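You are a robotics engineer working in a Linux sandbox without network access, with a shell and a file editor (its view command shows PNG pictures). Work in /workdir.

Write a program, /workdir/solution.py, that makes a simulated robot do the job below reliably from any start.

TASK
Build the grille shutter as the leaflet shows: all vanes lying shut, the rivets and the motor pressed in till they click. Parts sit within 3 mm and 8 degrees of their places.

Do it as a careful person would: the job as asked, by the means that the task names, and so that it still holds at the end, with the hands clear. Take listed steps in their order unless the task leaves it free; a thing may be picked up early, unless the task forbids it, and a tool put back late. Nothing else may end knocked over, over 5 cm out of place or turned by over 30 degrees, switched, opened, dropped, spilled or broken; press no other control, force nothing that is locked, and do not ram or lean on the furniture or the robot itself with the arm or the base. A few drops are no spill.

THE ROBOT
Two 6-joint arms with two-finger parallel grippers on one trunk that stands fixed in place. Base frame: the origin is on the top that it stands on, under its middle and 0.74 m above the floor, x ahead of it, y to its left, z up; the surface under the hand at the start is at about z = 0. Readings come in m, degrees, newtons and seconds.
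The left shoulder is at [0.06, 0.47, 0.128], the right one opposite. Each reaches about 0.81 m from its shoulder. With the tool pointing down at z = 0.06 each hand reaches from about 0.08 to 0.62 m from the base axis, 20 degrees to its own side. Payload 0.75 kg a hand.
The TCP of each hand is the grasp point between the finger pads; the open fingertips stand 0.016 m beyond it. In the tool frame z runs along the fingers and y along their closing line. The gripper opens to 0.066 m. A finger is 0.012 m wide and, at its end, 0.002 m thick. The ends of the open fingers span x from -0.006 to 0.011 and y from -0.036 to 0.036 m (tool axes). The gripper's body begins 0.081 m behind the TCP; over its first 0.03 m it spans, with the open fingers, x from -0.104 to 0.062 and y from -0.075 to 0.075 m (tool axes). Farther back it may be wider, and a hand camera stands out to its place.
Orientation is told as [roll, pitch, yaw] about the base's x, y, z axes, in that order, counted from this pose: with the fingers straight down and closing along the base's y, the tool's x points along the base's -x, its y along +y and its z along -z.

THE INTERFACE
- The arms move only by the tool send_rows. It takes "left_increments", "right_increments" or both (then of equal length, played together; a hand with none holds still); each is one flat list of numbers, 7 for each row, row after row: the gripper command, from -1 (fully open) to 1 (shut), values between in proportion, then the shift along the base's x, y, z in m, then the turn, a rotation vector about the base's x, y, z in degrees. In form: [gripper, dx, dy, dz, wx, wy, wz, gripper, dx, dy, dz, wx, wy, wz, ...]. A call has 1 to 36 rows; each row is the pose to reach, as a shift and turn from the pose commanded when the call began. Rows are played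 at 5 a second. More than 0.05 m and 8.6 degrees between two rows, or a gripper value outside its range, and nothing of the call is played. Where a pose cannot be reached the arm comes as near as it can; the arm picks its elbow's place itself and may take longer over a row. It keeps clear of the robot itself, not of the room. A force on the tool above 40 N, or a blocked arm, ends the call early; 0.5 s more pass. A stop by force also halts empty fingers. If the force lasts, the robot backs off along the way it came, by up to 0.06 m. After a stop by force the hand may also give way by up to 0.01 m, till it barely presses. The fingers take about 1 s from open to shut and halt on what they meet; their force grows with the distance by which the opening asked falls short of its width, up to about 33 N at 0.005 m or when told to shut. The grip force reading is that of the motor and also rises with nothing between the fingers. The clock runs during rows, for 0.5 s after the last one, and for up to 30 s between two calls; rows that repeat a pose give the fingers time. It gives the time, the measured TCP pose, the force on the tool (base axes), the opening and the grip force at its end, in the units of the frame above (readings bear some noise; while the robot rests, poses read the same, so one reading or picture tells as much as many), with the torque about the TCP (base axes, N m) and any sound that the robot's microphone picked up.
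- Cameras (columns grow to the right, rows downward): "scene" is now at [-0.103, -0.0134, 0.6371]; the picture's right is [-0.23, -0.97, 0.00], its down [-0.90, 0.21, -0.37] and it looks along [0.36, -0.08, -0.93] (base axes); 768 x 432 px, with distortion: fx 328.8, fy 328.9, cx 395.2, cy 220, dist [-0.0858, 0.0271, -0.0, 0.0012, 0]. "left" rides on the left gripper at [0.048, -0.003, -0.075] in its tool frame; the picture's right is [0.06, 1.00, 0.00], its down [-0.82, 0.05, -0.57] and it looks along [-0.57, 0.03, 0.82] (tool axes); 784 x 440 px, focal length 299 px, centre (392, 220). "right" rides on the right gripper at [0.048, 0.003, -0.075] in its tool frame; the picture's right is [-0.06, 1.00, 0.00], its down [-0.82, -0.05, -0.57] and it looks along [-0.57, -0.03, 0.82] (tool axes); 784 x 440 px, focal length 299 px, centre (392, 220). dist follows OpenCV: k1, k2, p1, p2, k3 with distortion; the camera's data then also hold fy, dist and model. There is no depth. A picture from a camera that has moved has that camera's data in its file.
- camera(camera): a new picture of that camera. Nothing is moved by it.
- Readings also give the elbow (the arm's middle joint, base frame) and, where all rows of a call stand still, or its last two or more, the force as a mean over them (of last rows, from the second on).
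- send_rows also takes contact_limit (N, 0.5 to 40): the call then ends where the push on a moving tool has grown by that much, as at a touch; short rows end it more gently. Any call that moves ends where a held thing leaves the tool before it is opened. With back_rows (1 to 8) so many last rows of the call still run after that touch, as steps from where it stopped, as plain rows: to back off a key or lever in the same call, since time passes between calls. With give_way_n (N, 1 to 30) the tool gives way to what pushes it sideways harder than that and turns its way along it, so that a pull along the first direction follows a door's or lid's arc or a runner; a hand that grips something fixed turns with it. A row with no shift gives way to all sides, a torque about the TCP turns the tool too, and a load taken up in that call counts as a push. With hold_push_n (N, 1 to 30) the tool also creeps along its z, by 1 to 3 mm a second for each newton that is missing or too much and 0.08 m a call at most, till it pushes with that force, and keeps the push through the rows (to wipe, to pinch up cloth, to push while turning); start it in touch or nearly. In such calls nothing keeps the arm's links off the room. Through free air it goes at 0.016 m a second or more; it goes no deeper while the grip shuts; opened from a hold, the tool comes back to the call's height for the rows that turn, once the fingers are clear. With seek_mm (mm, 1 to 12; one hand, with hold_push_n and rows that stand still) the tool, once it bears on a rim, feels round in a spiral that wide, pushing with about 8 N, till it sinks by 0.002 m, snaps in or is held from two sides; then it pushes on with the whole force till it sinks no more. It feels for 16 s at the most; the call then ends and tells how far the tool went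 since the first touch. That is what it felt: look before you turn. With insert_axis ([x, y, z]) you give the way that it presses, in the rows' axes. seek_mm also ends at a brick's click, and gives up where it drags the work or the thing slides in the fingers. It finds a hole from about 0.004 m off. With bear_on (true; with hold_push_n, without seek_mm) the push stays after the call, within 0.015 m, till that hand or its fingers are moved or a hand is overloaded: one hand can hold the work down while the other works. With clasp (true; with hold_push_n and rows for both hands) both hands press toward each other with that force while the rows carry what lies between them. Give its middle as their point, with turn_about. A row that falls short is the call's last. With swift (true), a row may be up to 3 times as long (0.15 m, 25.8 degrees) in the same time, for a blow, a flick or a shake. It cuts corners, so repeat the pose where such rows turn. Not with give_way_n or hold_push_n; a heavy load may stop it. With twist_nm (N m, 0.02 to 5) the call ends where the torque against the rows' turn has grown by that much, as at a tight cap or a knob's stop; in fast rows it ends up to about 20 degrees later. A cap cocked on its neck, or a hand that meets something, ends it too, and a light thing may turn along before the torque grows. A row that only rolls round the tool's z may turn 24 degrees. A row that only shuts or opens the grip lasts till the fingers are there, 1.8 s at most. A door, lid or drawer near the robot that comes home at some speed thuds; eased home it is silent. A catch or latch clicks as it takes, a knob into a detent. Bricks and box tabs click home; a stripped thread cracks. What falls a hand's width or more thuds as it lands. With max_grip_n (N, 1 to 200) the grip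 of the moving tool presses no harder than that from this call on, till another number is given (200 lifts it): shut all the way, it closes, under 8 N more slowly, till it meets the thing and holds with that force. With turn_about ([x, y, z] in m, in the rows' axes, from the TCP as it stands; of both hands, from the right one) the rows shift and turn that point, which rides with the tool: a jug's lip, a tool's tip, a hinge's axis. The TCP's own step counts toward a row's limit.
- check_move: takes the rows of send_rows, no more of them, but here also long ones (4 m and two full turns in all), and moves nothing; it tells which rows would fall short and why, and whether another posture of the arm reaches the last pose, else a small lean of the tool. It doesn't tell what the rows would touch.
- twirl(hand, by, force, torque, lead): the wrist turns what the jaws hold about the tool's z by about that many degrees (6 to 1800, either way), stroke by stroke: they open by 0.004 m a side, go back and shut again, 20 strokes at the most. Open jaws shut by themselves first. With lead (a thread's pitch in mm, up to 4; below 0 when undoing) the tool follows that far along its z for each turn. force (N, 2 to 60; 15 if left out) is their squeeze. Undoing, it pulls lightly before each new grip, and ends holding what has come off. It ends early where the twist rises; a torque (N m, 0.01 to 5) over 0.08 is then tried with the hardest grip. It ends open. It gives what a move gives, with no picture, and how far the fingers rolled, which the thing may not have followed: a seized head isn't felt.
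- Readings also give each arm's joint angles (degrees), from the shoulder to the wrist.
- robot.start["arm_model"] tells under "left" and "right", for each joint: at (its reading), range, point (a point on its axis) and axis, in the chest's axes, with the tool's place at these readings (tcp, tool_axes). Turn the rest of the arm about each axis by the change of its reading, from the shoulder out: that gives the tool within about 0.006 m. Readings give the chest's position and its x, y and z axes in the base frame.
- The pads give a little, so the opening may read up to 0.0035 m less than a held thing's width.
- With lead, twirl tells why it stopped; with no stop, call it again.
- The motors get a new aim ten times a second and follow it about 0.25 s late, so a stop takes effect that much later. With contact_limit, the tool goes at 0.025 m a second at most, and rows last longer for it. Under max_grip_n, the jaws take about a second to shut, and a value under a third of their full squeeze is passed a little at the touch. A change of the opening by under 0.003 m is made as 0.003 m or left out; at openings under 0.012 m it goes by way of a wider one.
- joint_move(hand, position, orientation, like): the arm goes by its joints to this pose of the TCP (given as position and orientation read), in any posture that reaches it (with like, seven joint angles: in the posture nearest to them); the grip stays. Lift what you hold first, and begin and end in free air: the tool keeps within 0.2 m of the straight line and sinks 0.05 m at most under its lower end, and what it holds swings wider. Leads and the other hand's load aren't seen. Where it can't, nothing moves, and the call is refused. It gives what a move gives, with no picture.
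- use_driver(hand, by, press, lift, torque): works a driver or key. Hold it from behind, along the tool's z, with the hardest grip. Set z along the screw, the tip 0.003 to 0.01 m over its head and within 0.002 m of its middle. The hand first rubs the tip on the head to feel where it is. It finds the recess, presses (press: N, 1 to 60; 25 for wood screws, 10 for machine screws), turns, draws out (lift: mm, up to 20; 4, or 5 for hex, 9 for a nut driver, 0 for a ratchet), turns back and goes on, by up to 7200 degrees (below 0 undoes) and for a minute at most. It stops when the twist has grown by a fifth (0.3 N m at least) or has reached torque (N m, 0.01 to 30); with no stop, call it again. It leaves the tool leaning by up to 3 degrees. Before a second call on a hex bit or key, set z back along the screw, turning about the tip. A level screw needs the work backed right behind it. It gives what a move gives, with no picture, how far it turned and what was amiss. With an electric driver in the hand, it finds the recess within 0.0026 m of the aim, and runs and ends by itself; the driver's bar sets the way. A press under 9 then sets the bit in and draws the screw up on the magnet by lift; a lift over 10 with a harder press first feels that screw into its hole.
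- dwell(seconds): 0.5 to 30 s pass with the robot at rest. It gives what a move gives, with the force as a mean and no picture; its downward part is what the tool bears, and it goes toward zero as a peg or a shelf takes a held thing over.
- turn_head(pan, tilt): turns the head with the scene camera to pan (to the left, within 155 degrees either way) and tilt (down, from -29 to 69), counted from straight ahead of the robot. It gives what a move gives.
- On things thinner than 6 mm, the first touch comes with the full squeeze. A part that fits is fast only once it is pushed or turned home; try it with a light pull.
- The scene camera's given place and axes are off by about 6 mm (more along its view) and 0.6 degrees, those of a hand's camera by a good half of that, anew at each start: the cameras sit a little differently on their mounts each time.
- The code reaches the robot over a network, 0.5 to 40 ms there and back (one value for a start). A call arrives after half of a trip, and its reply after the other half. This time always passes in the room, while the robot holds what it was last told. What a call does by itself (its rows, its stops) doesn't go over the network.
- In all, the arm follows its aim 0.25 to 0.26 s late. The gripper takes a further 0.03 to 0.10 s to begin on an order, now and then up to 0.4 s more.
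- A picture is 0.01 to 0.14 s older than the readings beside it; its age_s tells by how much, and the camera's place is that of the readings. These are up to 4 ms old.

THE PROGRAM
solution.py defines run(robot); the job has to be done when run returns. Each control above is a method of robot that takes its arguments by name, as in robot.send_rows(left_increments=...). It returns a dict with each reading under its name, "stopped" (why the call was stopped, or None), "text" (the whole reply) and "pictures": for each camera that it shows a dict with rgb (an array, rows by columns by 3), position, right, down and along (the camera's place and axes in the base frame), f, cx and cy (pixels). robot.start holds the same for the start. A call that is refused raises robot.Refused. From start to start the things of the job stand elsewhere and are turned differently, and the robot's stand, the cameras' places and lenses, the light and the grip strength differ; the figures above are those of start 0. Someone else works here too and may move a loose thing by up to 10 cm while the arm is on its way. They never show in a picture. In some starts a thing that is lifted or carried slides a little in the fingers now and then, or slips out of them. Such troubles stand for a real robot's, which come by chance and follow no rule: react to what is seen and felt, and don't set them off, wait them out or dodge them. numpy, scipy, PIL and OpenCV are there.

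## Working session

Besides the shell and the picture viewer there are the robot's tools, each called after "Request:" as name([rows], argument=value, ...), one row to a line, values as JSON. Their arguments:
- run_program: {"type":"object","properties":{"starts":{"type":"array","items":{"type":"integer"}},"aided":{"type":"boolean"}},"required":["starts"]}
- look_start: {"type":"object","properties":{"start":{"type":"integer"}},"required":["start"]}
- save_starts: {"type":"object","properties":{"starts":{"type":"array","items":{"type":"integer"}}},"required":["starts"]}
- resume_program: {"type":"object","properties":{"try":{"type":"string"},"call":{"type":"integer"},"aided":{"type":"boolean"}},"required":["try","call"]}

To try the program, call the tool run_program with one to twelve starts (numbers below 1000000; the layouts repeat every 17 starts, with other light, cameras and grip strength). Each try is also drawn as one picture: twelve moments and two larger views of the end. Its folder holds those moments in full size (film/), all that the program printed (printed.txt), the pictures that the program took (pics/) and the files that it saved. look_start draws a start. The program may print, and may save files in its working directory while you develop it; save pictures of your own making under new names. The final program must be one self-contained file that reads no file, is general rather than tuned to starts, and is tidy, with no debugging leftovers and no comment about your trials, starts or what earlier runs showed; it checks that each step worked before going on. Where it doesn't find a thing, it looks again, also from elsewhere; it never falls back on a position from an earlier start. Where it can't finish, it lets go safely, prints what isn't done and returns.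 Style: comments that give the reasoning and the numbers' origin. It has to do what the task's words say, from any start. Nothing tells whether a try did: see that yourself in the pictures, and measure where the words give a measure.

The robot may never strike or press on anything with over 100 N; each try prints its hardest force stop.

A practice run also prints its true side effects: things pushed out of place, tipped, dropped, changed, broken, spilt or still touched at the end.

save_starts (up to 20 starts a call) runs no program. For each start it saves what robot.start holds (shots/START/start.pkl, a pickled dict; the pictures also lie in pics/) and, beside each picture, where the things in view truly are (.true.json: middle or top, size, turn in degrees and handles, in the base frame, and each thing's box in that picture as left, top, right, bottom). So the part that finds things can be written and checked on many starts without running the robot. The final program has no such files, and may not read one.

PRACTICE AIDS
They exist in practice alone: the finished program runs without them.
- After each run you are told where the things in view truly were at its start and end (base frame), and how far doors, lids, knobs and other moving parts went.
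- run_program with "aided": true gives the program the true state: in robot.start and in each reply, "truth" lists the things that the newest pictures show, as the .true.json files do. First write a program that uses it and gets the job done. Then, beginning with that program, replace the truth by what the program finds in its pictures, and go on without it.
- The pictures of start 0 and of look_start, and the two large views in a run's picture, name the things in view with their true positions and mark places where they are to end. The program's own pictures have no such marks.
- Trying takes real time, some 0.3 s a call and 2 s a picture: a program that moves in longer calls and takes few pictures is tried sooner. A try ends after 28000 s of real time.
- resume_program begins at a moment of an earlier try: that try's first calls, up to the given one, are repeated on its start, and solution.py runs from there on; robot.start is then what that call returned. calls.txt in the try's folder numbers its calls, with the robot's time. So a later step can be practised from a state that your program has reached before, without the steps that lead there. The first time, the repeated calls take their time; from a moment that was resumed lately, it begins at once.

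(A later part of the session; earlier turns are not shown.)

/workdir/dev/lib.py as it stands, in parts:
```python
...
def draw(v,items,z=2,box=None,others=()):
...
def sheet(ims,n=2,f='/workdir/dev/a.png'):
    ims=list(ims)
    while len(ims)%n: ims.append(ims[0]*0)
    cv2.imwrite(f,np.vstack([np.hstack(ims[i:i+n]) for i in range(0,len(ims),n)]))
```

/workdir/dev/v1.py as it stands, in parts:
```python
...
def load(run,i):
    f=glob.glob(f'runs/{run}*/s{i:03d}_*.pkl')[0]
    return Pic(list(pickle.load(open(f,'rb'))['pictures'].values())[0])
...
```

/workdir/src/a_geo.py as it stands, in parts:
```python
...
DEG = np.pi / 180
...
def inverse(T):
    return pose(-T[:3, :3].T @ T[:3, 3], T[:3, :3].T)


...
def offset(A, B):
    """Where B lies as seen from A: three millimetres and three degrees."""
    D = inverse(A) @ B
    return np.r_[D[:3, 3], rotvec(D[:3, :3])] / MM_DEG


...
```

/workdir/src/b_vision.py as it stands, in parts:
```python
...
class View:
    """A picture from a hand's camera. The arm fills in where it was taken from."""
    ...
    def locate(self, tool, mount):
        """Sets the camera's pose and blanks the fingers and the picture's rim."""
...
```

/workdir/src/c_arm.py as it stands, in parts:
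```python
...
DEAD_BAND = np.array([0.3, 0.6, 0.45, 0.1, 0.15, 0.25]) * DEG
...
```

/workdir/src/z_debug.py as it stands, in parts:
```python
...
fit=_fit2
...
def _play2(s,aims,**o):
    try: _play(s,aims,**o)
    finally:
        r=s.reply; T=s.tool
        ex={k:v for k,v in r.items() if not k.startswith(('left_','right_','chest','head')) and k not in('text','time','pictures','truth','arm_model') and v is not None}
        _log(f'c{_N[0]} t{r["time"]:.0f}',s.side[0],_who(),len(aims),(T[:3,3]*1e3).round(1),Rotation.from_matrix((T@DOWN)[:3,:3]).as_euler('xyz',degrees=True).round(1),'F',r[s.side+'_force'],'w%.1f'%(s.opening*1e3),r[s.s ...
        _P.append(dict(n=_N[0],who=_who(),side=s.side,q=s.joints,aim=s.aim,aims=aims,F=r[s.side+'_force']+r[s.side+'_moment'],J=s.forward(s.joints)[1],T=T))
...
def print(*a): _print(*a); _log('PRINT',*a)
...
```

View /workdir/runs/012_start12/film.png

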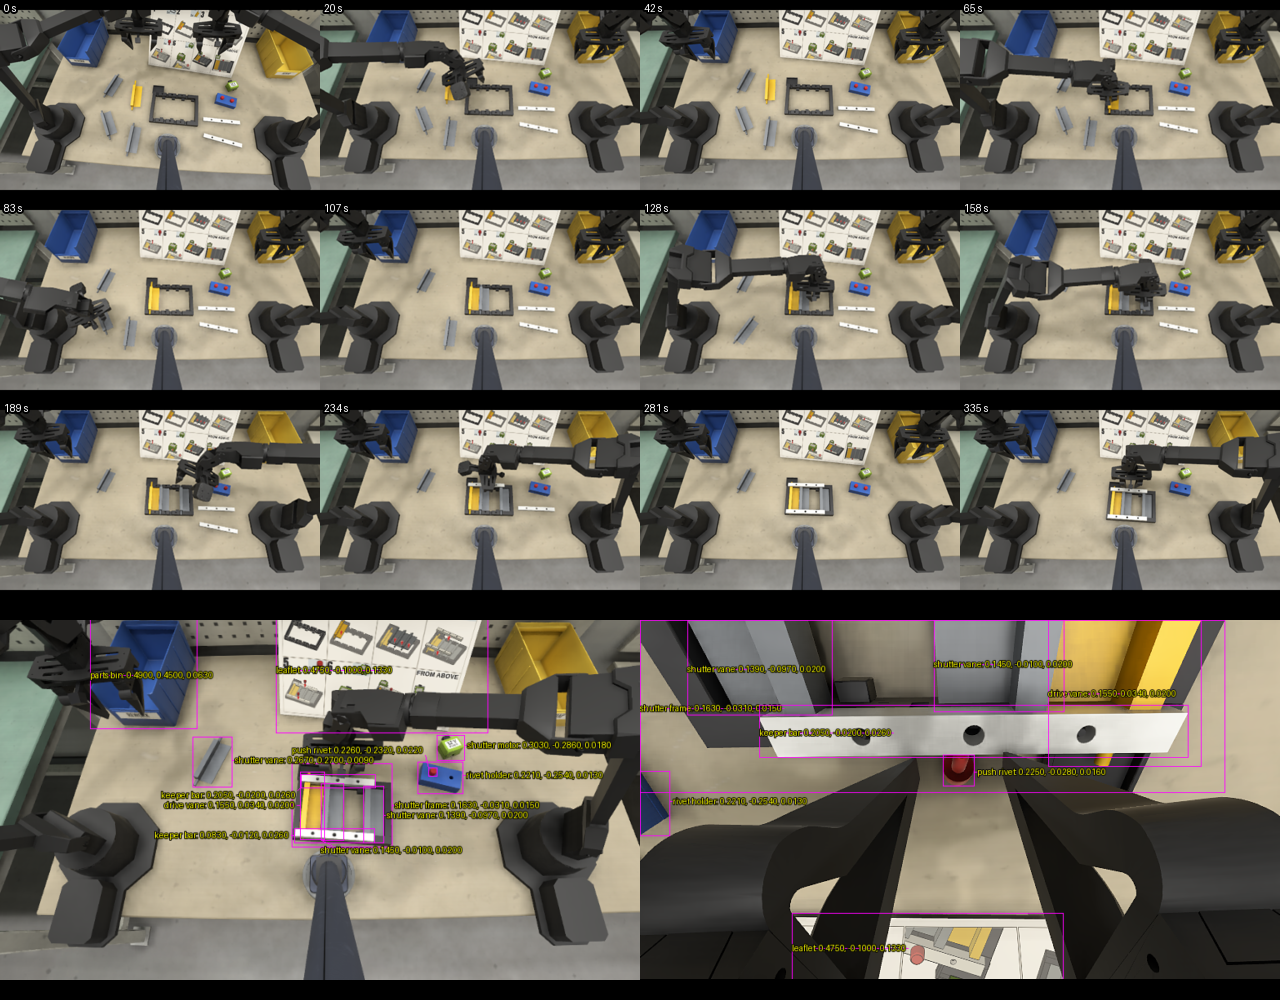

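```bash
cd /workdir && grep -v "move<settle" runs/012_start12/log.txt | cut -c1-190 | head -90; ls runs/012_start12/pics | head -12
```

```text
c2 t5 l move<travel<park 16 [259.1 361.9 205. ] [-0.6 -0.2 -0.1] F [4.9, -3.1, 2.3] w66.0 0.0 {"left joints allow a turn about the tool's z of": [200.0, -140.0]}
c3 t8 r move<travel<park 12 [ 258.4 -362.8  205. ] [ 0.7 -0.3  0. ] F [2.8, 2.8, 2.1] w66.0 0.1 {"right joints allow a turn about the tool's z of": [140.0, -200.0]}
  SURVEY 4 frame [('0.84', 156.0, -20.0, -90)]
c6 t13 l move<travel<calibrate 20 [152.7  49.9 180.7] [ -1.1  -9.3 -89.9] F [-0.2, 6.8, -1.9] w66.0 0.1 {"left joints allow a turn about the tool's z of": [160.0, -190.0]}
   F0 pic7 calibrate frame q0.96 d [-6.9   4.79 -2.43 -3.96  0.55 -0.97] at [161.19 -13.1   -2.43] -91.0
  CAL [ 3.03 -0.37  0.38 -3.61 -1.47  0.12] [ 48.75  -2.65 -73.82] rms [0.   0.01 0.02 0.03 0.01 0.01]
c9 t16 l move<travel<calibrate 8 [157.5 133.7 157.5] [ -0.4 -35.5 -89.4] F [2.2, -5.3, 1.2] w66.0 0.0 {"left joints allow a turn about the tool's z of": [130.0, -210.0]}
   F1 pic10 calibrate frame q0.97 d [ 1.46 -0.34 -1.22  0.21  0.06  0.1 ] at [158.97 -22.38  -1.22] -94.2
  CAL [ 3.09  0.15  0.07 -3.75 -1.61  0.56] [ 47.78  -2.64 -75.59] rms [0.04 0.01 0.03 0.03 0.04 0.02]
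c12 t20 l move<travel<calibrate 16 [178.3  38.6 116.5] [  23.5   -6.  -171.8] F [-2.4, 5.5, -0.7] w66.0 0.0 {"left joints allow a turn about the tool's z of": [60.0, -280.0]}
   F2 pic13 calibrate frame q0.96 d [ 1.78 -4.85  0.41 -0.04 -0.16 -0.05] at [155.03 -25.46   0.41] -94.0
  CAL [ 2.76  0.33 -0.12 -3.7  -1.58  0.31] [ 49.72  -5.21 -76.77] rms [0.09 0.06 0.25 0.1  0.03 0.01]
c15 t23 l move<travel<calibrate 12 [181.6 -15.2  69.5] [  -3.5  -16.9 -135.9] F [-3.0, 7.7, -0.4] w66.0 0.1 {"left joints allow a turn about the tool's z of": [100.0, -240.0]}
   F3 pic16 calibrate frame q0.92 d [-0.49 -0.43  0.   -0.07 -0.13 -0.13] at [159.06 -21.59   0.  ] -94.0
  CAL [ 2.78  0.35 -0.08 -3.72 -1.63  0.3 ] [ 49.75  -4.91 -77.21] rms [0.17 0.12 0.23 0.1  0.06 0.05]
c18 t28 l move<travel<calibrate 20 [213.4  10.4  90.3] [-30.3  10.4 -51.4] F [3.8, -5.0, -1.9] w66.0 0.0 {"left joints allow a turn about the tool's z of": [170.0, -170.0]}
   F4 pic19 calibrate frame q0.97 d [-0.47 -0.41  0.06 -0.15 -0.33  0.09] at [159.03 -21.31   0.06] -93.9
  CAL [ 2.81  0.44 -0.1  -3.76 -1.64  0.51] [ 49.83  -5.61 -77.96] rms [0.2  0.17 0.26 0.06 0.08 0.05]
c21 t31 l move<travel<calibrate 12 [161.8  55.3 170.1] [-25.    8.   -4.1] F [2.9, -5.7, 1.8] w66.0 0.1 {"left joints allow a turn about the tool's z of": [230.0, -110.0]}
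   F5 pic22 calibrate frame q0.99 d [ 0.69  0.53  0.3  -0.1  -0.12  0.01] at [159.78 -22.07   0.3 ] -93.8
  CAL [ 2.82  0.47 -0.09 -3.73 -1.59  0.44] [ 50.02  -5.52 -78.2 ] rms [0.25 0.2  0.24 0.07 0.08 0.05]
c24 t34 l move<travel<calibrate 6 [153.   29.8  68.3] [-34.4  -0.3  -0.3] F [1.1, -0.9, 2.8] w66.0 0.1 {"left joints allow a turn about the tool's z of": [220.0, -120.0]}
   F6 pic25 calibrate frame q0.89 d [ 0.4  -0.14  0.18 -0.15  0.07 -0.06] at [159.09 -21.52   0.18] -93.9
  CAL [ 2.81  0.44 -0.02 -3.72 -1.64  0.37] [ 50.    -5.36 -78.23] rms [0.24 0.19 0.22 0.08 0.09 0.05]
c27 t37 l move<travel<calibrate 10 [157.7  -8.9  71.9] [-8.1  0.1 -0.5] F [1.2, -3.9, 0.4] w66.0 0.1 {"left joints allow a turn about the tool's z of": [250.0, -100.0]}
   F7 pic28 calibrate frame q0.87 d [ 0.04  0.22  0.01 -0.23 -0.14 -0.1 ] at [159.47 -21.1    0.01] -94.0
  CAL [ 2.82  0.46 -0.04 -3.74 -1.61  0.38] [ 50.16  -5.38 -78.29] rms [0.23 0.2  0.22 0.1  0.08 0.06]
c29 t42 l move<travel<park 21 [257.9 355.9 205.3] [-1.1  0.6 -0. ] F [3.5, -1.7, 1.6] w66.0 0.1 {"left joints allow a turn about the tool's z of": [200.0, -140.0]}
  SURVEY 30 drive vane [('0.91', 211.0, 169.0, -90), ('0.57', 363.0, -521.0, 0), ('0.27', 163.0, 183.0, 0)]
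c31 t46 l move<travel<fetch 12 [194.3 171.   93.1] [ 0.7 -0.1 -0.4] F [0.6, -0.7, 2.0] w66.0 0.2 {"left joints allow a turn about the tool's z of": [240.0, -110.0]}
   F8 pic32 fetch drive vane q0.99 d [ 2.01  5.72 -1.06 -0.37 -0.3   0.12] at [216.72 166.99  -1.06] -89.9
c33 t47 l move<fetch 2 [200.5 170.4  40.3] [0.6 0.4 0.1] F [-0.7, -1.8, 2.6] w32.0 0.1 {"left joints allow a turn about the tool's z of": [240.0, -110.0]}
   F9 pic35 fetch drive vane q1.00 d [ 0.16 -0.02  0.13  0.06 -0.03 -0.01] at [216.69 166.83  -0.93] -89.9
c36 t49 l move<fetch 2 [202.4 168.1  24.2] [0.  0.6 0.2] F [0.1, -1.0, 2.2] w32.0 0.0 {"left joints allow a turn about the tool's z of": [240.0, -110.0]}
c41 t53 l fingers<fetch 3 [203.1 166.9  24.5] [-0.4  0.1 -0.1] F [-0.6, 1.3, -0.4] w10.9 32.8 {"left joints allow a turn about the tool's z of": [240.0, -110.0]}
c42 t55 l move<fetch 6 [203.8 167.4  78.7] [-0.2  0.1  0.3] F [0.1, 0.4, -5.1] w10.9 33.0 {"left joints allow a turn about the tool's z of": [240.0, -110.0]}
   F10 pic43 in_hand<fetch drive vane q0.99 d [-0.72  0.11  0.09 -0.04  0.09 -0.64] at [217.33 168.31  53.45] -90.2
c44 t57 l move<travel<place 8 [152.3  60.2  63.2] [ 0.2 -0.3 -3.4] F [0.0, -0.9, 3.0] w10.9 33.1 {"left joints allow a turn about the tool's z of": [250.0, -100.0]}
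   F11 pic48 place frame q0.78 d [ 0.15 -0.85  0.23 -0.28 -0.05 -0.05] at [158.38 -21.07   0.23] -93.9
   F12 pic48 in_hand<place drive vane q0.99 d [-0.05  0.    0.02  0.   -0.22  0.1 ] at [164.15  60.42  39.72] -93.8
   F13 pic51 place frame q0.83 d [ 0.27  0.05 -0.08  0.02 -0.08 -0.03] at [158.41 -21.35   0.16] -94.0
   F14 pic51 in_hand<place drive vane q0.98 d [ 0.03  0.02  0.    0.04 -0.12  0.02] at [163.79  60.79  22.92] -94.0
c60 t69 l move<place 3 [150.2  58.7  38.2] [ 0.1  0.1 -3.7] F [0.2, -1.2, 2.2] w10.9 33.0 {"left joints allow a turn about the tool's z of": [240.0, -100.0]}
   F15 pic61 in_hand<place drive vane q0.99 d [-0.04  0.03  0.14  0.18 -0.03  0.11] at [163.85  58.76  13.14] -93.9
c62 t70 l fingers<place 3 [150.3  60.1  36.4] [ 0.1  0.3 -3.6] F [-1.0, 0.1, -0.3] w21.8 0.0 {"left joints allow a turn about the tool's z of": [240.0, -100.0]}
c63 t71 l move<place 4 [150.6  60.2  60.6] [ 0.2  0.3 -3.5] F [-0.3, 0.2, -4.6] w21.8 0.0 {"left joints allow a turn about the tool's z of": [240.0, -100.0]}
c64 t73 l move<place 1 [150.5  61.4  80.8] [ 0.4  0.4 -3.5] F [-1.1, 1.3, -4.0] w65.6 0.0 {"left joints allow a turn about the tool's z of": [240.0, -100.0]}
   F16 pic65 place frame q0.90 d [ 0.    0.08  0.21 -0.18  0.15  0.09] at [158.49 -21.35   0.37] -93.9
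   F17 pic65 place drive vane q0.96 d [ 0.51 -0.17 -0.04  0.43 -0.28  0.04] at [163.86  58.95  10.17] -93.8
PRINT vane 1 [ 0.5 -0.2 -0.   0.4 -0.3  0. ]
c66 t77 l move<travel<park 17 [260.2 357.6 207.3] [-1.1  0.6  0.1] F [0.6, -0.2, -4.0] w65.6 0.1 {"left joints allow a turn about the tool's z of": [200.0, -140.0]}
  SURVEY 67 vane [('0.98', 66.0, 269.0, -60), ('0.91', 14.0, 153.0, -90), ('0.75', 260.0, 288.0, -105), ('0.41', -99.0, 290.0, -180), ('0.40', 9.0, 0.0, 0), ('0.40', -97.0, -338.0, -180)]
c68 t82 l move<travel<fetch 16 [ 57.5 263.   99. ] [-0.2 -1.9 29.8] F [0.6, -0.4, 2.7] w65.6 0.2 {"left joints allow a turn about the tool's z of": [290.0, -50.0]}
   F18 pic69 fetch vane q1.00 d [ 3.68 10.01 -0.06 -0.32 -0.14 -4.35] at [ 77.01 270.8   -0.06] -64.3
c70 t83 l move<fetch 2 [ 65.  264.4  44.5] [ 0.1 -0.2 25.7] F [-1.7, -0.7, 2.3] w31.6 0.0 {"left joints allow a turn about the tool's z of": [280.0, -60.0]}
   F19 pic71 fetch vane q0.97 d [-0.36 -0.29 -0.24  0.02 -0.   -0.06] at [ 76.59 271.    -0.3 ] -64.4
c72 t84 l move<fetch 3 [ 62.8 265.9  25.6] [ 0.1  0.6 25.4] F [0.0, -0.7, 3.2] w31.6 0.0 {"left joints allow a turn about the tool's z of": [280.0, -60.0]}
c74 t86 l fingers<fetch 3 [ 63.8 265.4  24.2] [-0.1  0.3 25.9] F [-0.2, 0.3, 6.0] w10.9 33.3 {"left joints allow a turn about the tool's z of": [290.0, -60.0]}
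c75 t88 l move<fetch 6 [ 63.7 266.   79.8] [-0.2  0.2 26.2] F [0.9, 0.5, -3.9] w10.9 32.5 {"left joints allow a turn about the tool's z of": [290.0, -60.0]}
   F20 pic76 in_hand<fetch vane q0.98 d [-1.28 -0.76  0.02 -0.02 -0.02 -0.37] at [ 75.49 273.    55.38] -64.4
c77 t92 l move<travel<place 16 [141.7  15.3  60. ] [ 0.5  1.3 -3.7] F [0.2, -1.7, 1.3] w10.9 33.1 {"left joints allow a turn about the tool's z of": [250.0, -100.0]}
   F21 pic81 place frame q0.79 d [ 0.46  0.61 -0.3   0.03 -0.07 -0.07] at [159.06 -21.85   0.06] -94.0
   F22 pic81 in_hand<place vane q0.96 d [-0.04 -0.02 -0.09  0.06 -0.12  0.17] at [161.55  14.98  41.9 ] -93.8
   F23 pic84 place frame q0.77 d [-0.26 -0.05 -0.01  0.04 -0.05  0.03] at [159.03 -21.58   0.06] -93.9
   F24 pic84 in_hand<place vane q0.99 d [-0.03 -0.02  0.07 -0.06  0.    0.05] at [162.27  14.26  25.3 ] -93.9
c86 t98 l move<place 3 [148.6  14.9  34.8] [ 0.2  0.3 -3.6] F [0.7, -0.4, 4.8] w10.9 32.6 {"left joints allow a turn about the tool's z of": [250.0, -100.0]}
   F25 pic87 in_hand<place vane q0.87 d [-0.01  0.03 -0.02  0.14  0.06  0.12] at [161.83  14.94  10.33] -93.9
c88 t99 l fingers<place 3 [148.2  16.1  32. ] [ 0.4  0.4 -3.5] F [-1.4, 0.8, 2.2] w21.8 0.1 {"left joints allow a turn about the tool's z of": [250.0, -100.0]}
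c89 t101 l move<place 4 [148.   16.9  52.3] [ 0.9  0.6 -3. ] F [-0.2, 0.8, -4.1] w21.8 0.0 {"left joints allow a turn about the tool's z of": [250.0, -100.0]}
c90 t102 l move<place 1 [149.   15.1  75.3] [ 0.7  0.5 -3.1] F [0.5, -3.3, -3.4] w65.3 0.1 {"left joints allow a turn about the tool's z of": [250.0, -100.0]}
   F26 pic91 place frame q0.87 d [-0.29 -0.05  0.17  0.05  0.07  0.03] at [159.   -21.29   0.23] -93.9
   F27 pic91 place vane q0.95 d [ 0.53  1.12 -0.46  0.03 -1.18 -0.  ] at [162.65  15.02   9.54] -93.9
PRINT vane 2 [ 0.5  1.1 -0.5  0.  -1.2 -0. ]
c92 t107 l move<travel<park 21 [257.9 358.  210. ] [-1.1  0.2  0.1] F [3.8, -3.3, 1.5] w65.3 0.0 {"left joints allow a turn about the tool's z of": [200.0, -140.0]}
  SURVEY 93 vane [('0.91', 14.0, 153.0, -90), ('0.75', 260.0, 288.0, -105), ('0.59', 162.0, 13.0, -90), ('0.42', -99.0, 290.0, -180), ('0.40', -97.0, -338.0, -180), ('0.40', -99.0, 94.0, -18
c94 t112 l move<travel<fetch 16 [  3.2 157.2  92.9] [ 1.  -1.2 -0.1] F [-0.4, 3.8, 0.6] w65.3 0.1 {"left joints allow a turn about the tool's z of": [270.0, -70.0]}
   F28 pic95 fetch vane q1.00 d [-3.28  6.37  0.25 -0.17 -0.27 -5.93] at [ 20.37 156.28   0.25] -95.9
c96 t113 l move<fetch 2 [  7.5 159.4  45.5] [-0.3 -0.  -5.6] F [-0.3, -1.5, 2.2] w32.3 0.0 {"left joints allow a turn about the tool's z of": [260.0, -80.0]}
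   F29 pic98 fetch vane q0.01 d [ 0.45 -0.03  0.02 -0.   -0.    0.02] at [ 20.29 155.83   0.27] -95.9
c99 t115 l move<fetch 3 [  6.3 157.6  25.3] [-0.2  0.3 -6.2] F [-1.0, -0.3, 2.0] w32.3 0.0 {"left joints allow a turn about the tool's z of": [260.0, -80.0]}
c100 t116 l fingers<fetch 3 [  6.2 158.5  23.7] [ 0.2  0.2 -6.2] F [0.9, 1.0, 1.3] w0.0 23.3 {"left joints allow a turn about the tool's z of": [260.0, -80.0]}
c101 t118 l move<fetch 6 [  5.9 158.2  76.8] [ 0.4  0.  -6.3] F [-0.5, 0.8, -3.2] w0.0 23.4 {"left joints allow a turn about the tool's z of": [260.0, -80.0]}
   F30 pic102 in_hand<fetch vane q0.01 d [ 0.16 -0.01 -0.02  0.03  0.02  0.03] at [ 20.14 155.53  53.5 ] -96.0
c103 t122 l move<travel<place 14 [141.5 -28.9  59.8] [ 0.6  1.  -4.6] F [0.7, -1.4, 2.4] w0.0 23.4 {"left joints allow a turn about the tool's z of": [250.0, -100.0]}
   F31 pic108 place frame q0.73 d [ 0.25  0.05 -0.46 -0.25 -0.12 -0.01] at [159.03 -21.54  -0.23] -93.9
   F32 pic108 in_hand<place vane q0.19 d [-4.95 -2.48 -1.33  3.08 -0.6  -1.09] at [156.63 -21.73  39.16] -95.0
   F33 pic111 place frame q0.75 d [ 0.    0.47 -0.24  0.02 -0.04  0.  ] at [159.49 -21.58  -0.48] -93.9
   F34 pic111 in_hand<place vane q0.10 d [ 0.3  -0.02 -1.08  3.67  0.09  1.57] at [158.79 -27.84  23.76] -92.2
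c114 t129 l move<place 3 [151.1 -32.4  36.7] [ 0.3  7.4 -5. ] F [0.1, -1.6, 2.4] w0.0 23.4 {"left joints allow a turn about the tool's z of": [240.0, -100.0]}
   F35 pic115 in_hand<place vane q0.20 d [-1.51 -2.12 -1.   -2.69 -0.34 -0.79] at [157.72 -28.05   8.41] -94.9
000_left.json
000_left.png
000_right.json
000_right.png
000_scene.json
000_scene.png
005_scene.json
005_scene.png
009_left.json
009_left.png
012_left.json
012_left.png
```

```bash
cd /workdir && sed -i "s/('left_','right_','chest','head')/('left_','right_','chest','head','left joints allow','right joints allow')/" src/z_debug.py; sed -i 's/ {"[a-z]* joints allow[^]]*\]}//' runs/012_start12/log.txt; awk '/PRINT near keeper/{f=1} f' runs/012_start12/log.txt | cut -c1-260 | head -56; head -12 runs/012_start12/calls.txt | cut -c1-150
cat >> dev/lib.py <<'E'
SOL={s.name:s for s in list(globals().values()) if isinstance(s,Solid)}
class Run:
    def __init__(s,name):
        s.d=glob.glob(f'/workdir/runs/{name}')[0]; s.F,s.P=pickle.load(open(s.d+'/fits.pkl','rb'))[:2]
        ns=sorted({f['n'] for f in s.F}); fs=sorted([f for f in glob.glob(s.d+'/pics/*.png') if 'scene' not in f and '/000_' not in f],key=lambda f:int(f.split('/')[-1].split('_')[0]))
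        x=pickle.load(open(s.d+'/fits.pkl','rb'))
        if len(x)>2: ns=x[2]
        s.file=dict(zip(ns,fs))
    def view(s,k):
        f=s.F[k]; p=dict(rgb=cv2.imread(s.file[f['n']])[...,::-1],f=298.8,cx=392,cy=220)
        v=View(p,f['joints'],f['opening'],f['hue']); v.locate(f['tool'],inverse(f['tool'])@f['camera']); return v
    def args(s,k): f=s.F[k]; return s.view(k),SOL[f['solid']],f['guess'],f['spread'],[(SOL[n],T) for n,T in f['others']]
E
cat > dev/show.py <<'E'
exec(open('/workdir/dev/lib.py').read())
# show.py run k,k,k [mode: full|mid|zoom] [refit]
mode=sys.argv[3] if len(sys.argv)>3 else 'full'; ims=[]
for rn,ks in zip(sys.argv[1].split(';'),sys.argv[2].split(';')):
  r=Run(rn)
  for k in eval(ks+','):
    v,S,g,sp,o=r.args(k); T=r.F[k]['pose']
    if 'refit' in sys.argv: f=fit(v,S,g,sp,o); T=f.pose; print(k,'%.2f'%f.quality,offset(g,T))
    z,box={'full':(1,None),'mid':(2,(242,0,542,220)),'zoom':(4,(332,90,452,220))}[mode]
    im=draw(v,[] if 'raw' in sys.argv else [(S,T)],z,box,o).copy(); cv2.putText(im,str(k),(5,im.shape[0]-8),0,.7,(0,0,255),2); ims.append(im)
sheet(ims,min(len(ims),{'full':2,'mid':3,'zoom':4}[mode]))
E
```

```text
PRINT near keeper bar [-0.2  0.1  1.1  0.  -0.3  0.1]
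c247 t281 r move<travel<park 23 [ 256.6 -357.3  209.7] [-0.4 -1.   0.1] F [3.2, 1.9, 2.6] w66.0 0.1
  SURVEY 248 rivet [('0.47', 210.0, -274.0, -172), ('0.41', 222.0, -232.0, -172)]
c249 t284 r move<travel<fetch 12 [ 208.8 -276.   115.9] [-0.4 -1.  -0.5] F [0.7, -0.2, 3.4] w66.0 0.1
   F76 pic250 fetch rivet q1.00 d [-3.07  0.62 -0.84  0.04 -0.26 -0.  ] at [ 210.62 -270.93   25.16] -90.0
c251 t286 r move<fetch 2 [ 207.2 -273.3   62.2] [-0.6  0.4  0.1] F [0.5, 1.0, 1.9] w35.7 0.0
c252 t286 r move<settle<fetch 1 [ 208.6 -271.6   59.1] [-0.4  0.2  0.2] F [-0.7, -0.8, 1.0] w35.7 0.1
c253 t287 r move<settle<fetch 1 [ 209.1 -272.    59.5] [-0.5  0.2  0.1] F [-0.2, 0.0, -3.4] w35.7 0.1
   F77 pic254 fetch rivet q1.00 d [ 0.12  0.28  0.63 -0.07  0.25 -0.  ] at [ 210.9  -271.05   25.8 ] -90.0
c255 t288 r move<fetch 2 [ 211.8 -269.6   45.5] [-0.1  0.2 -0.1] F [0.1, 0.7, 2.1] w35.7 0.0
c256 t289 r move<settle<fetch 1 [ 211.  -270.9   44.1] [ 0.2 -0.1 -0.1] F [2.6, 3.6, -0.4] w35.7 0.0
c257 t290 r fingers<fetch 3 [ 210.4 -270.9   44.1] [ 0.4  0.  -0.1] F [2.3, 4.2, -0.5] w14.6 32.7
c258 t292 r move<fetch 6 [ 209.9 -273.4   98.2] [ 0.2 -0.2 -0.4] F [-0.6, 0.6, -3.8] w14.6 33.4
   F78 pic259 in_hand<fetch rivet q1.00 d [-0.76  0.84 -3.15 -1.21  0.06  0.  ] at [ 211.17 -273.08   77.23] -90.3
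c260 t296 r move<travel<place 16 [219.2  -7.6  87.8] [-0.8 -1.5 -0.5] F [-0.6, -2.4, 0.7] w14.6 33.5
c261 t296 r move<settle<place 1 [217.4  -7.8  87.7] [-1.  -1.4 -0.5] F [1.2, 1.9, -1.2] w14.6 32.9
c262 t297 r move<settle<place 1 [216.2  -6.9  89.1] [-0.6 -1.1 -0.6] F [2.0, 3.5, -2.0] w14.6 33.3
c263 t298 r move<settle<place 1 [216.6  -5.9  96. ] [ 0.3 -1.4 -0.7] F [2.2, 6.2, -1.6] w14.6 33.1
   F79 pic264 place frame q0.89 d [-0.83  0.65  0.05 -0.08  0.33 -0.05] at [157.68 -20.2    1.37] -90.5
   F80 pic264 in_hand<place rivet q0.87 d [ 0.23  0.8  -1.02  0.22 -0.44  0.  ] at [218.89  -6.01  73.45] -90.5
c265 t299 r move<settle<place 1 [217.8  -6.1  85.5] [ 1.1 -1.5 -0.6] F [0.3, 4.4, 1.4] w14.6 33.4
c266 t300 r move<settle<place 1 [217.   -5.   84.3] [ 1.6 -1.1 -0.5] F [-1.0, 1.9, 1.5] w14.6 32.7
c267 t300 r move<settle<place 1 [217.9  -7.   80.5] [ 1.4 -1.1 -0.7] F [1.1, 1.7, 2.4] w14.6 32.9
   F81 pic268 place frame q0.91 d [ 0.09  0.03 -0.12 -0.01  0.07  0.03] at [157.7  -20.3    1.24] -90.5
   F82 pic268 in_hand<place rivet q0.69 d [-0.01  1.17 -1.3   1.75 -0.13 -0.  ] at [221.3   -6.47  56.82] -90.6
c269 t301 r move<settle<place 1 [216.3  -9.6  76.1] [ 0.4  0.3 -0.6] F [-3.2, -8.2, -1.0] w14.6 32.9
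c270 t302 r move<settle<place 1 [216.   -7.   78.9] [ 0.9  1.  -0.6] F [-3.0, -7.9, -0.7] w14.6 33.2
c271 t303 r move<settle<place 1 [217.1  -5.7  78.8] [ 1.3  0.7 -0.6] F [2.2, 5.7, 0.4] w14.6 33.3
c272 t303 r move<settle<place 1 [216.7  -6.8  77.2] [ 1.1  0.8 -0.6] F [2.4, 8.7, -0.4] w14.6 32.8
c273 t304 r move<settle<place 1 [216.8  -7.4  79.4] [ 0.9  0.7 -0.5] F [-1.1, -3.3, -2.6] w14.6 33.6
c274 t305 r move<settle<place 1 [217.3  -6.6  80.4] [ 1.   0.7 -0.6] F [-0.3, -1.3, -1.6] w14.6 32.3
c275 t306 r move<settle<place 1 [217.9  -4.9  80.4] [ 1.5  0.5 -0.6] F [2.1, 5.2, 0.5] w14.6 32.8
c276 t306 r move<settle<place 1 [216.9  -6.2  80.5] [ 1.1  0.6 -0.6] F [0.4, 2.8, -1.5] w14.6 33.3
c277 t308 r move<place 6 [217.6  -4.5  72. ] [ 2.2  0.1 -0.4] F [0.7, -1.2, 19.3] w14.6 33.0
c278 t309 r place 3 [220.9  -5.3  69.6] [ 2.5 -0.4 -0.5] F [-0.4, -4.0, 22.2] w14.6 33.5
c279 t310 r place 3 [227.2  -9.9  55.9] [ 1.3 -0.3 -1.1] F [3.9, 4.0, 18.4] w14.6 33.1
c280 t312 r place 3 [228.3  -9.8  55. ] [ 1.4 -0.7 -0.9] F [5.0, 4.4, 23.3] w14.6 33.2
c281 t313 r place 3 [217.2 -25.4  19.7] [-4.   1.2 -0.4] F [1.9, 2.7, 3.1] w14.3 33.1
c282 t314 r place 2 [217.  -25.8  19.7] [-4.1  1.2 -0.3] F [0.3, 2.9, 1.6] w14.3 33.1
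   F83 pic283 in_hand<place rivet q0.00 d [0. 0. 0. 0. 0. 0.] at [219.73 -27.65  -3.99] -90.1
c284 t315 r fingers<place 3 [217.5 -26.5  19.8] [-4.2  1.2 -0.4] F [0.2, 2.0, 2.5] w25.8 0.0
c285 t316 r move<place 4 [217.  -28.5  41.3] [-4.8  1.3 -0.3] F [0.3, -0.6, -3.8] w26.5 0.1
c286 t317 r move<place 1 [217.  -28.8  60.9] [-4.5  1.2 -0.2] F [0.6, -0.7, -3.5] w66.0 0.1
   F84 pic287 place frame q0.30 d [11.4  -3.79  0.93  0.09 -0.04 -2.23] at [153.81 -31.67   2.13] -92.7
   F85 pic287 place rivet q0.37 d [ 4.21 -5.22 -4.38  0.75 -0.57  0.03] at [210.95 -23.67  29.55] -92.7
PRINT far rivet [ 4.2 -5.2 -4.4  0.8 -0.6  0. ]
c288 t322 r move<travel<park 17 [ 260.8 -355.2  213.1] [ 1.2 -0.  -0.2] F [3.3, 3.0, 1.4] w66.0 0.1
  SURVEY 289 rivet [('0.54', 214.0, -26.0, -172), ('0.43', 220.0, -232.0, -172)]
c290 t326 r move<travel<fetch 16 [212.4 -30.6 106.8] [-0.8  0.   0.6] F [-3.2, -9.3, -1.5] w66.0 0.1
   F86 pic291 fetch rivet q0.47 d [ 1.65 -3.74 -0.31  0.08 -0.33  0.  ] at [210.26 -27.65  25.69] -90.0
c292 t327 r move<fetch 2 [210.6 -26.5  64.3] [-0.3 -0.1  0.2] F [0.6, 0.5, 2.9] w36.0 0.2
   F87 pic293 fetch rivet q0.20 d [-0.64 -2.15  0.02  0.05 -0.02  0.  ] at [208.11 -27.01  25.71] -90.0
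c294 t328 r move<fetch 3 [209.6 -25.5  50.5] [ 0.1 -0.4 -0.2] F [2.7, 0.9, 13.2] w35.4 0.0
c295 t329 r move<settle<fetch 1 [209.6 -25.5  50.5] [ 0.2 -0.4 -0.2] F [-0.3, -5.4, 15.1] w35.4 0.0
c296 t330 r move<settle<fetch 1 [209.5 -25.4  50.3] [ 0.6 -0.5 -0.2] F [1.8, -1.4, 20.0] w35.0 0.0
c297 t331 r move<settle<fetch 1 [209.6 -25.5  50.3] [ 0.6 -0.5 -0.2] F [0.2, -7.0, 20.6] w35.4 0.1
1 1.1 s turn_head
2 4.8 s send_rows
3 7.8 s send_rows
4 7.8 s camera
5 8.7 s check_move
6 13.2 s send_rows
7 13.2 s camera
8 13.6 s check_move
9 15.7 s send_rows
10 15.7 s camera
11 16.0 s check_move
12 19.8 s send_rows
```

```bash
cd /workdir && python dev/show.py 012_start12 77,78,80,82 zoom; cp dev/a.png dev/b.png;  python dev/show.py 012_start12 14,24,25,27,60,61,63,82 full
```

```text
(no output)
```

View /workdir/dev/b.png

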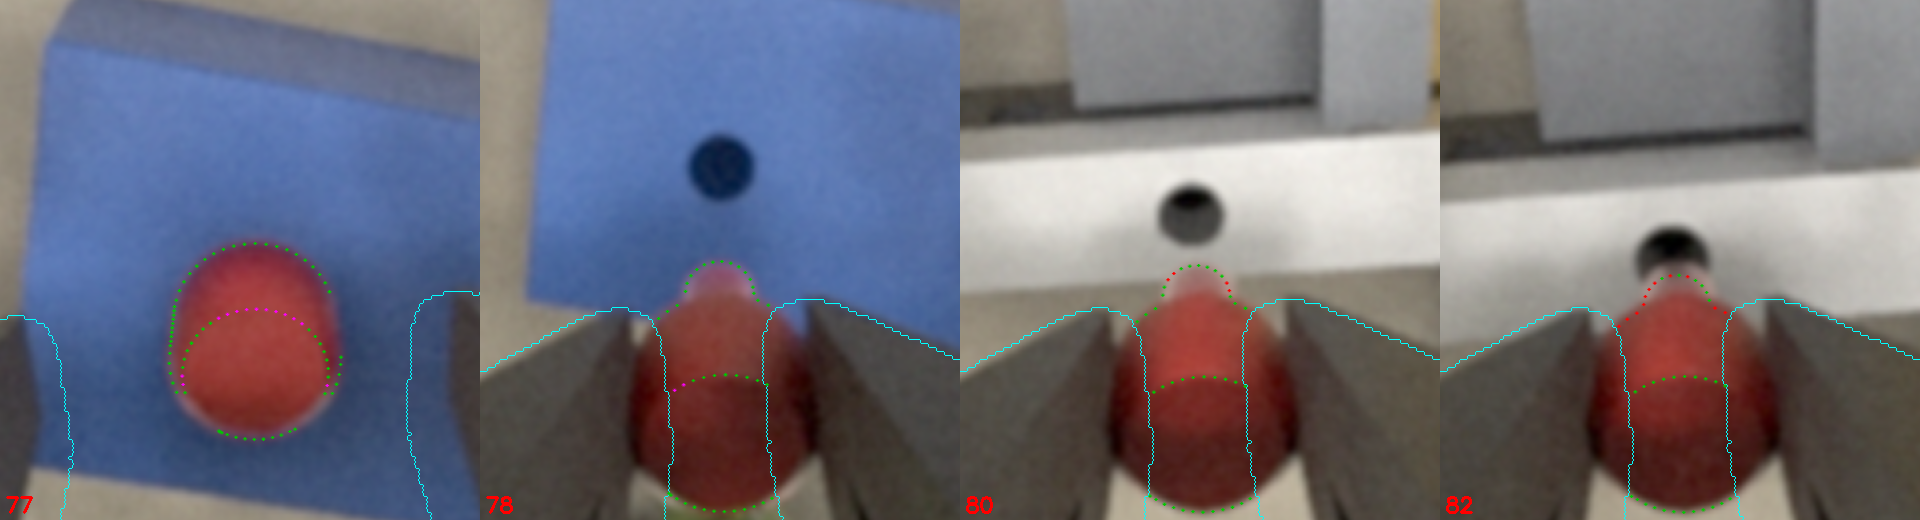

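View /workdir/dev/a.png

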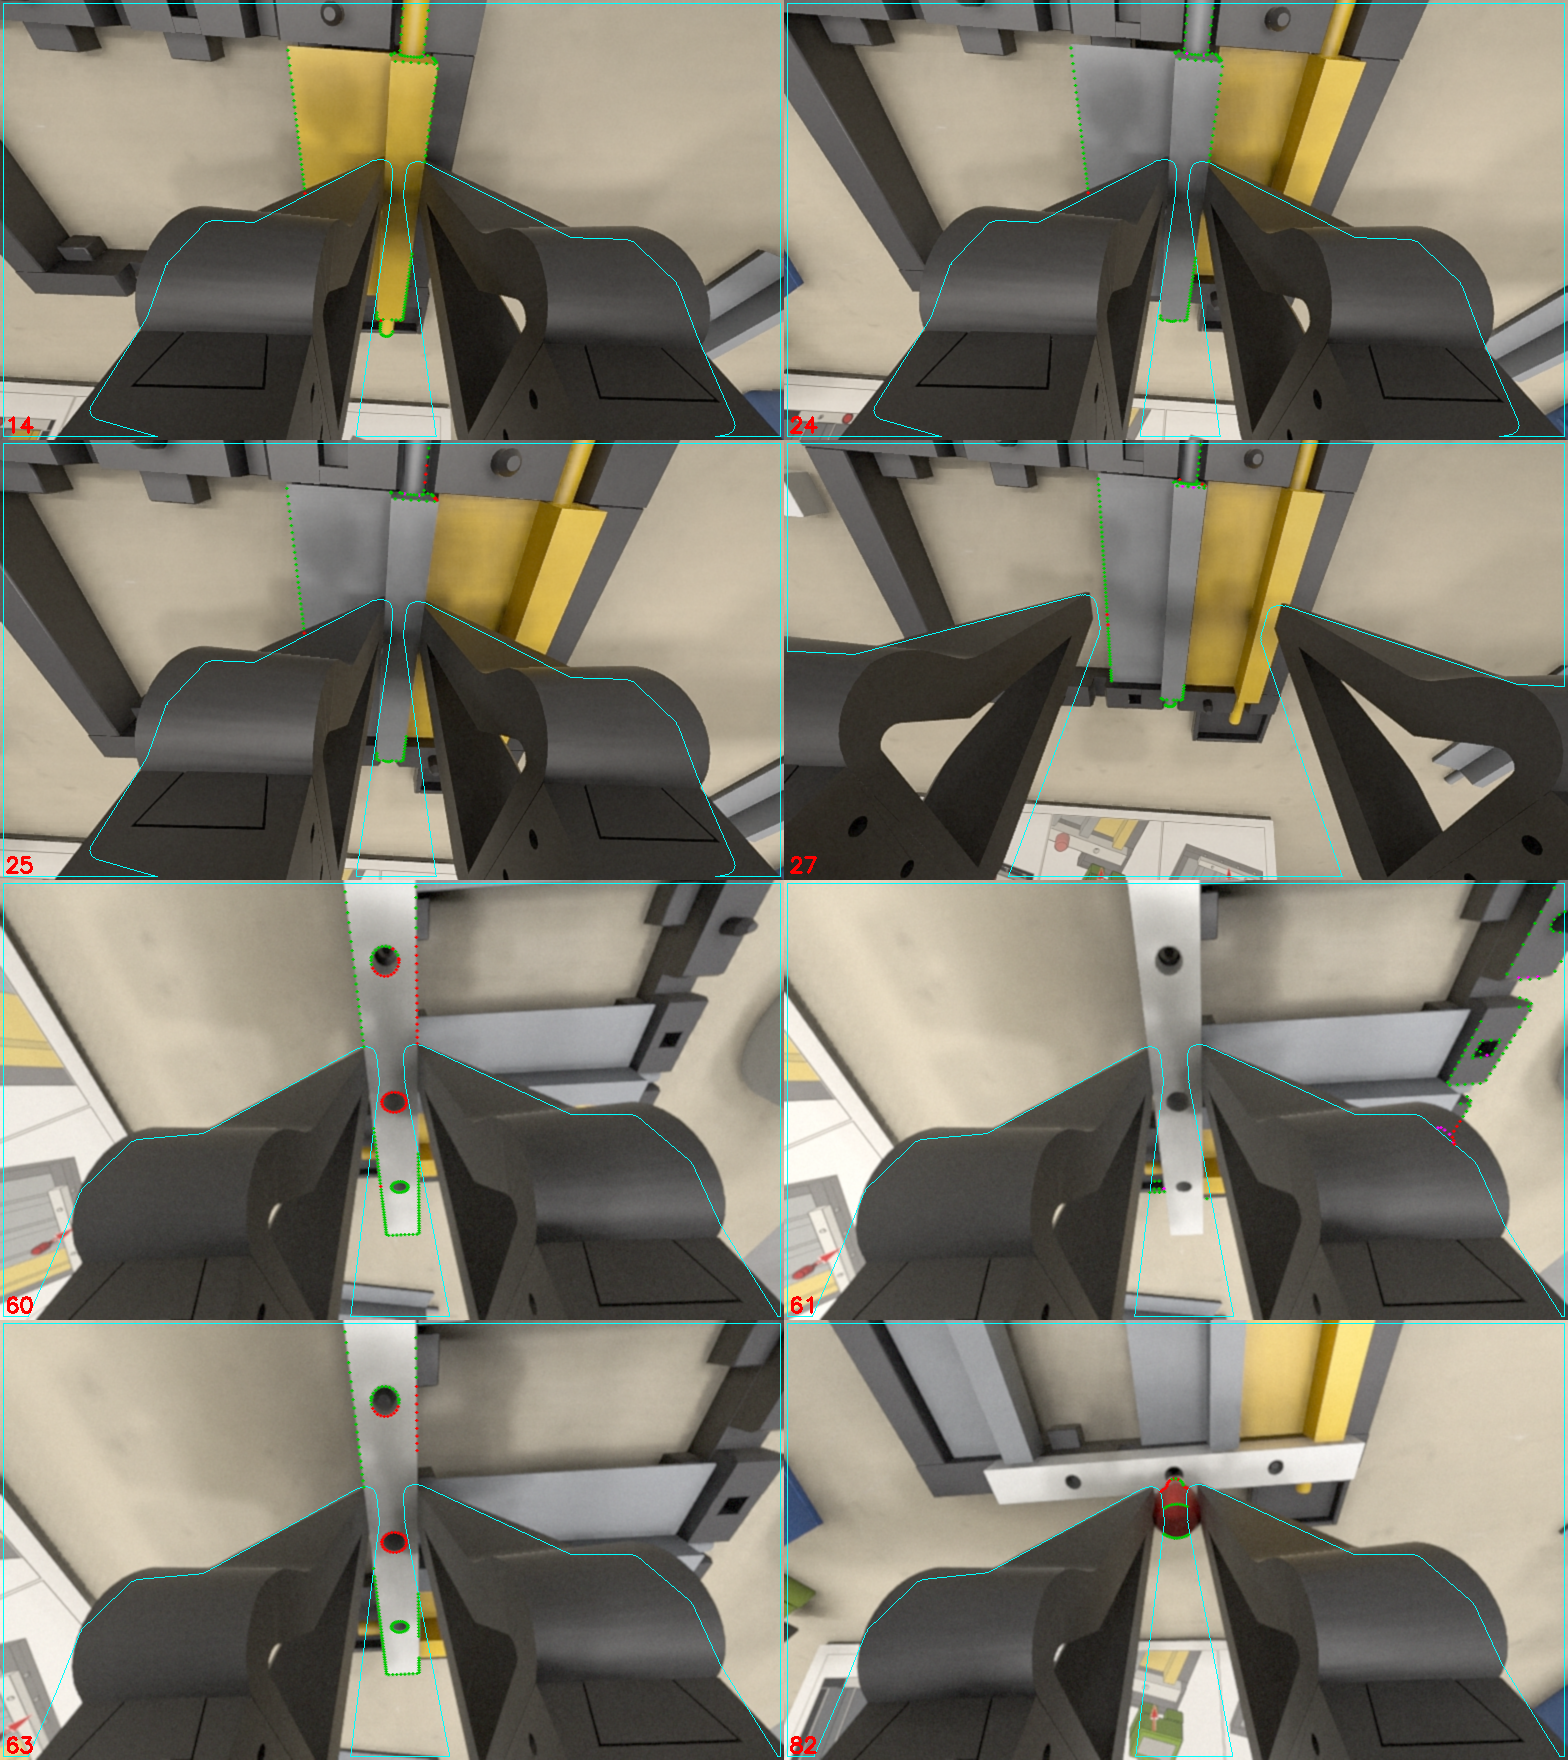

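```bash
cd /workdir && cat > dev/j1.py <<'E'
exec(open('/workdir/dev/lib.py').read())
r=Run(sys.argv[1]); P=r.P; D=[]
for a,b in zip(P,P[1:]):
    if a['side']==b['side'] and 'settle' in b['who'] and b['n']<277:
        ta,tb=[-p['J'].T@p['F'] for p in(a,b)]
        aim0=a['q']+(a['aim']-a['q']).clip(-DEAD_BAND,DEAD_BAND)
        if b['n']==a['n']+1: D.append([(b['aim']-aim0)/DEG,(b['q']-a['q'])/DEG,ta,tb,(aim0-a['q'])/DEG])
D=np.array(D); print(D.shape)
o=np.full((700,1800,3),255,np.uint8)
for j in range(6):
    du,dq,ta,tb,s=D[:,:,j].T; k=np.linalg.lstsq(np.c_[du,dq],tb-ta,rcond=None)[0]; K=((tb-ta)**2).sum()/((tb-ta)@(du-dq))
    print(j,'K',K/DEG,k/DEG,'res deg',np.std(du-dq-(tb-ta)/K).round(3),'tau',np.percentile(tb,[3,25,75,97]),'du',du.std())
    for row,(x,y) in enumerate(((du,dq+(tb-ta)/K),(dq,tb/K))):
        cx,cy=150+300*j,175+350*row; cv2.line(o,(cx-140,cy),(cx+140,cy),(200,)*3);cv2.line(o,(cx,cy-160),(cx,cy+160),(200,)*3); cv2.rectangle(o,(cx-50,cy-50),(cx+50,cy+50),(200,)*3)
        for u,v in zip(x,y): cv2.circle(o,(int(cx+100*u),int(cy-100*v)),2,(0,0,200),-1)
cv2.imwrite('dev/a.png',o)
E
python dev/j1.py 012_start12
```

```text
(81, 5, 6)
0 K 400.0435925042798 [42.72  1.11] res deg 0.167 tau [-0.54 -0.18  0.14  0.62] du 0.21348242541151188
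1 K 273.0110985743592 [ 39.3  -65.05] res deg 0.391 tau [-1.81 -0.88  0.24  1.06] du 0.5566840007906368
2 K 349.58345923048455 [181.95 -87.02] res deg 0.287 tau [-2.65 -1.15  1.12  2.44] du 0.4344350844961177
3 K 355.81402337576935 [  1.67 -10.25] res deg 0.158 tau [-0.21 -0.08  0.07  0.31] du 0.21342123321345532
4 K 1232.171060479702 [ 37.72 -49.03] res deg 0.223 tau [-1.77 -0.58  0.86  1.84] du 0.2909788385604366
5 K 41.831269639555465 [ 8.3  -2.14] res deg 0.242 tau [-0.09 -0.05  0.05  0.1 ] du 0.2676664703636621
```

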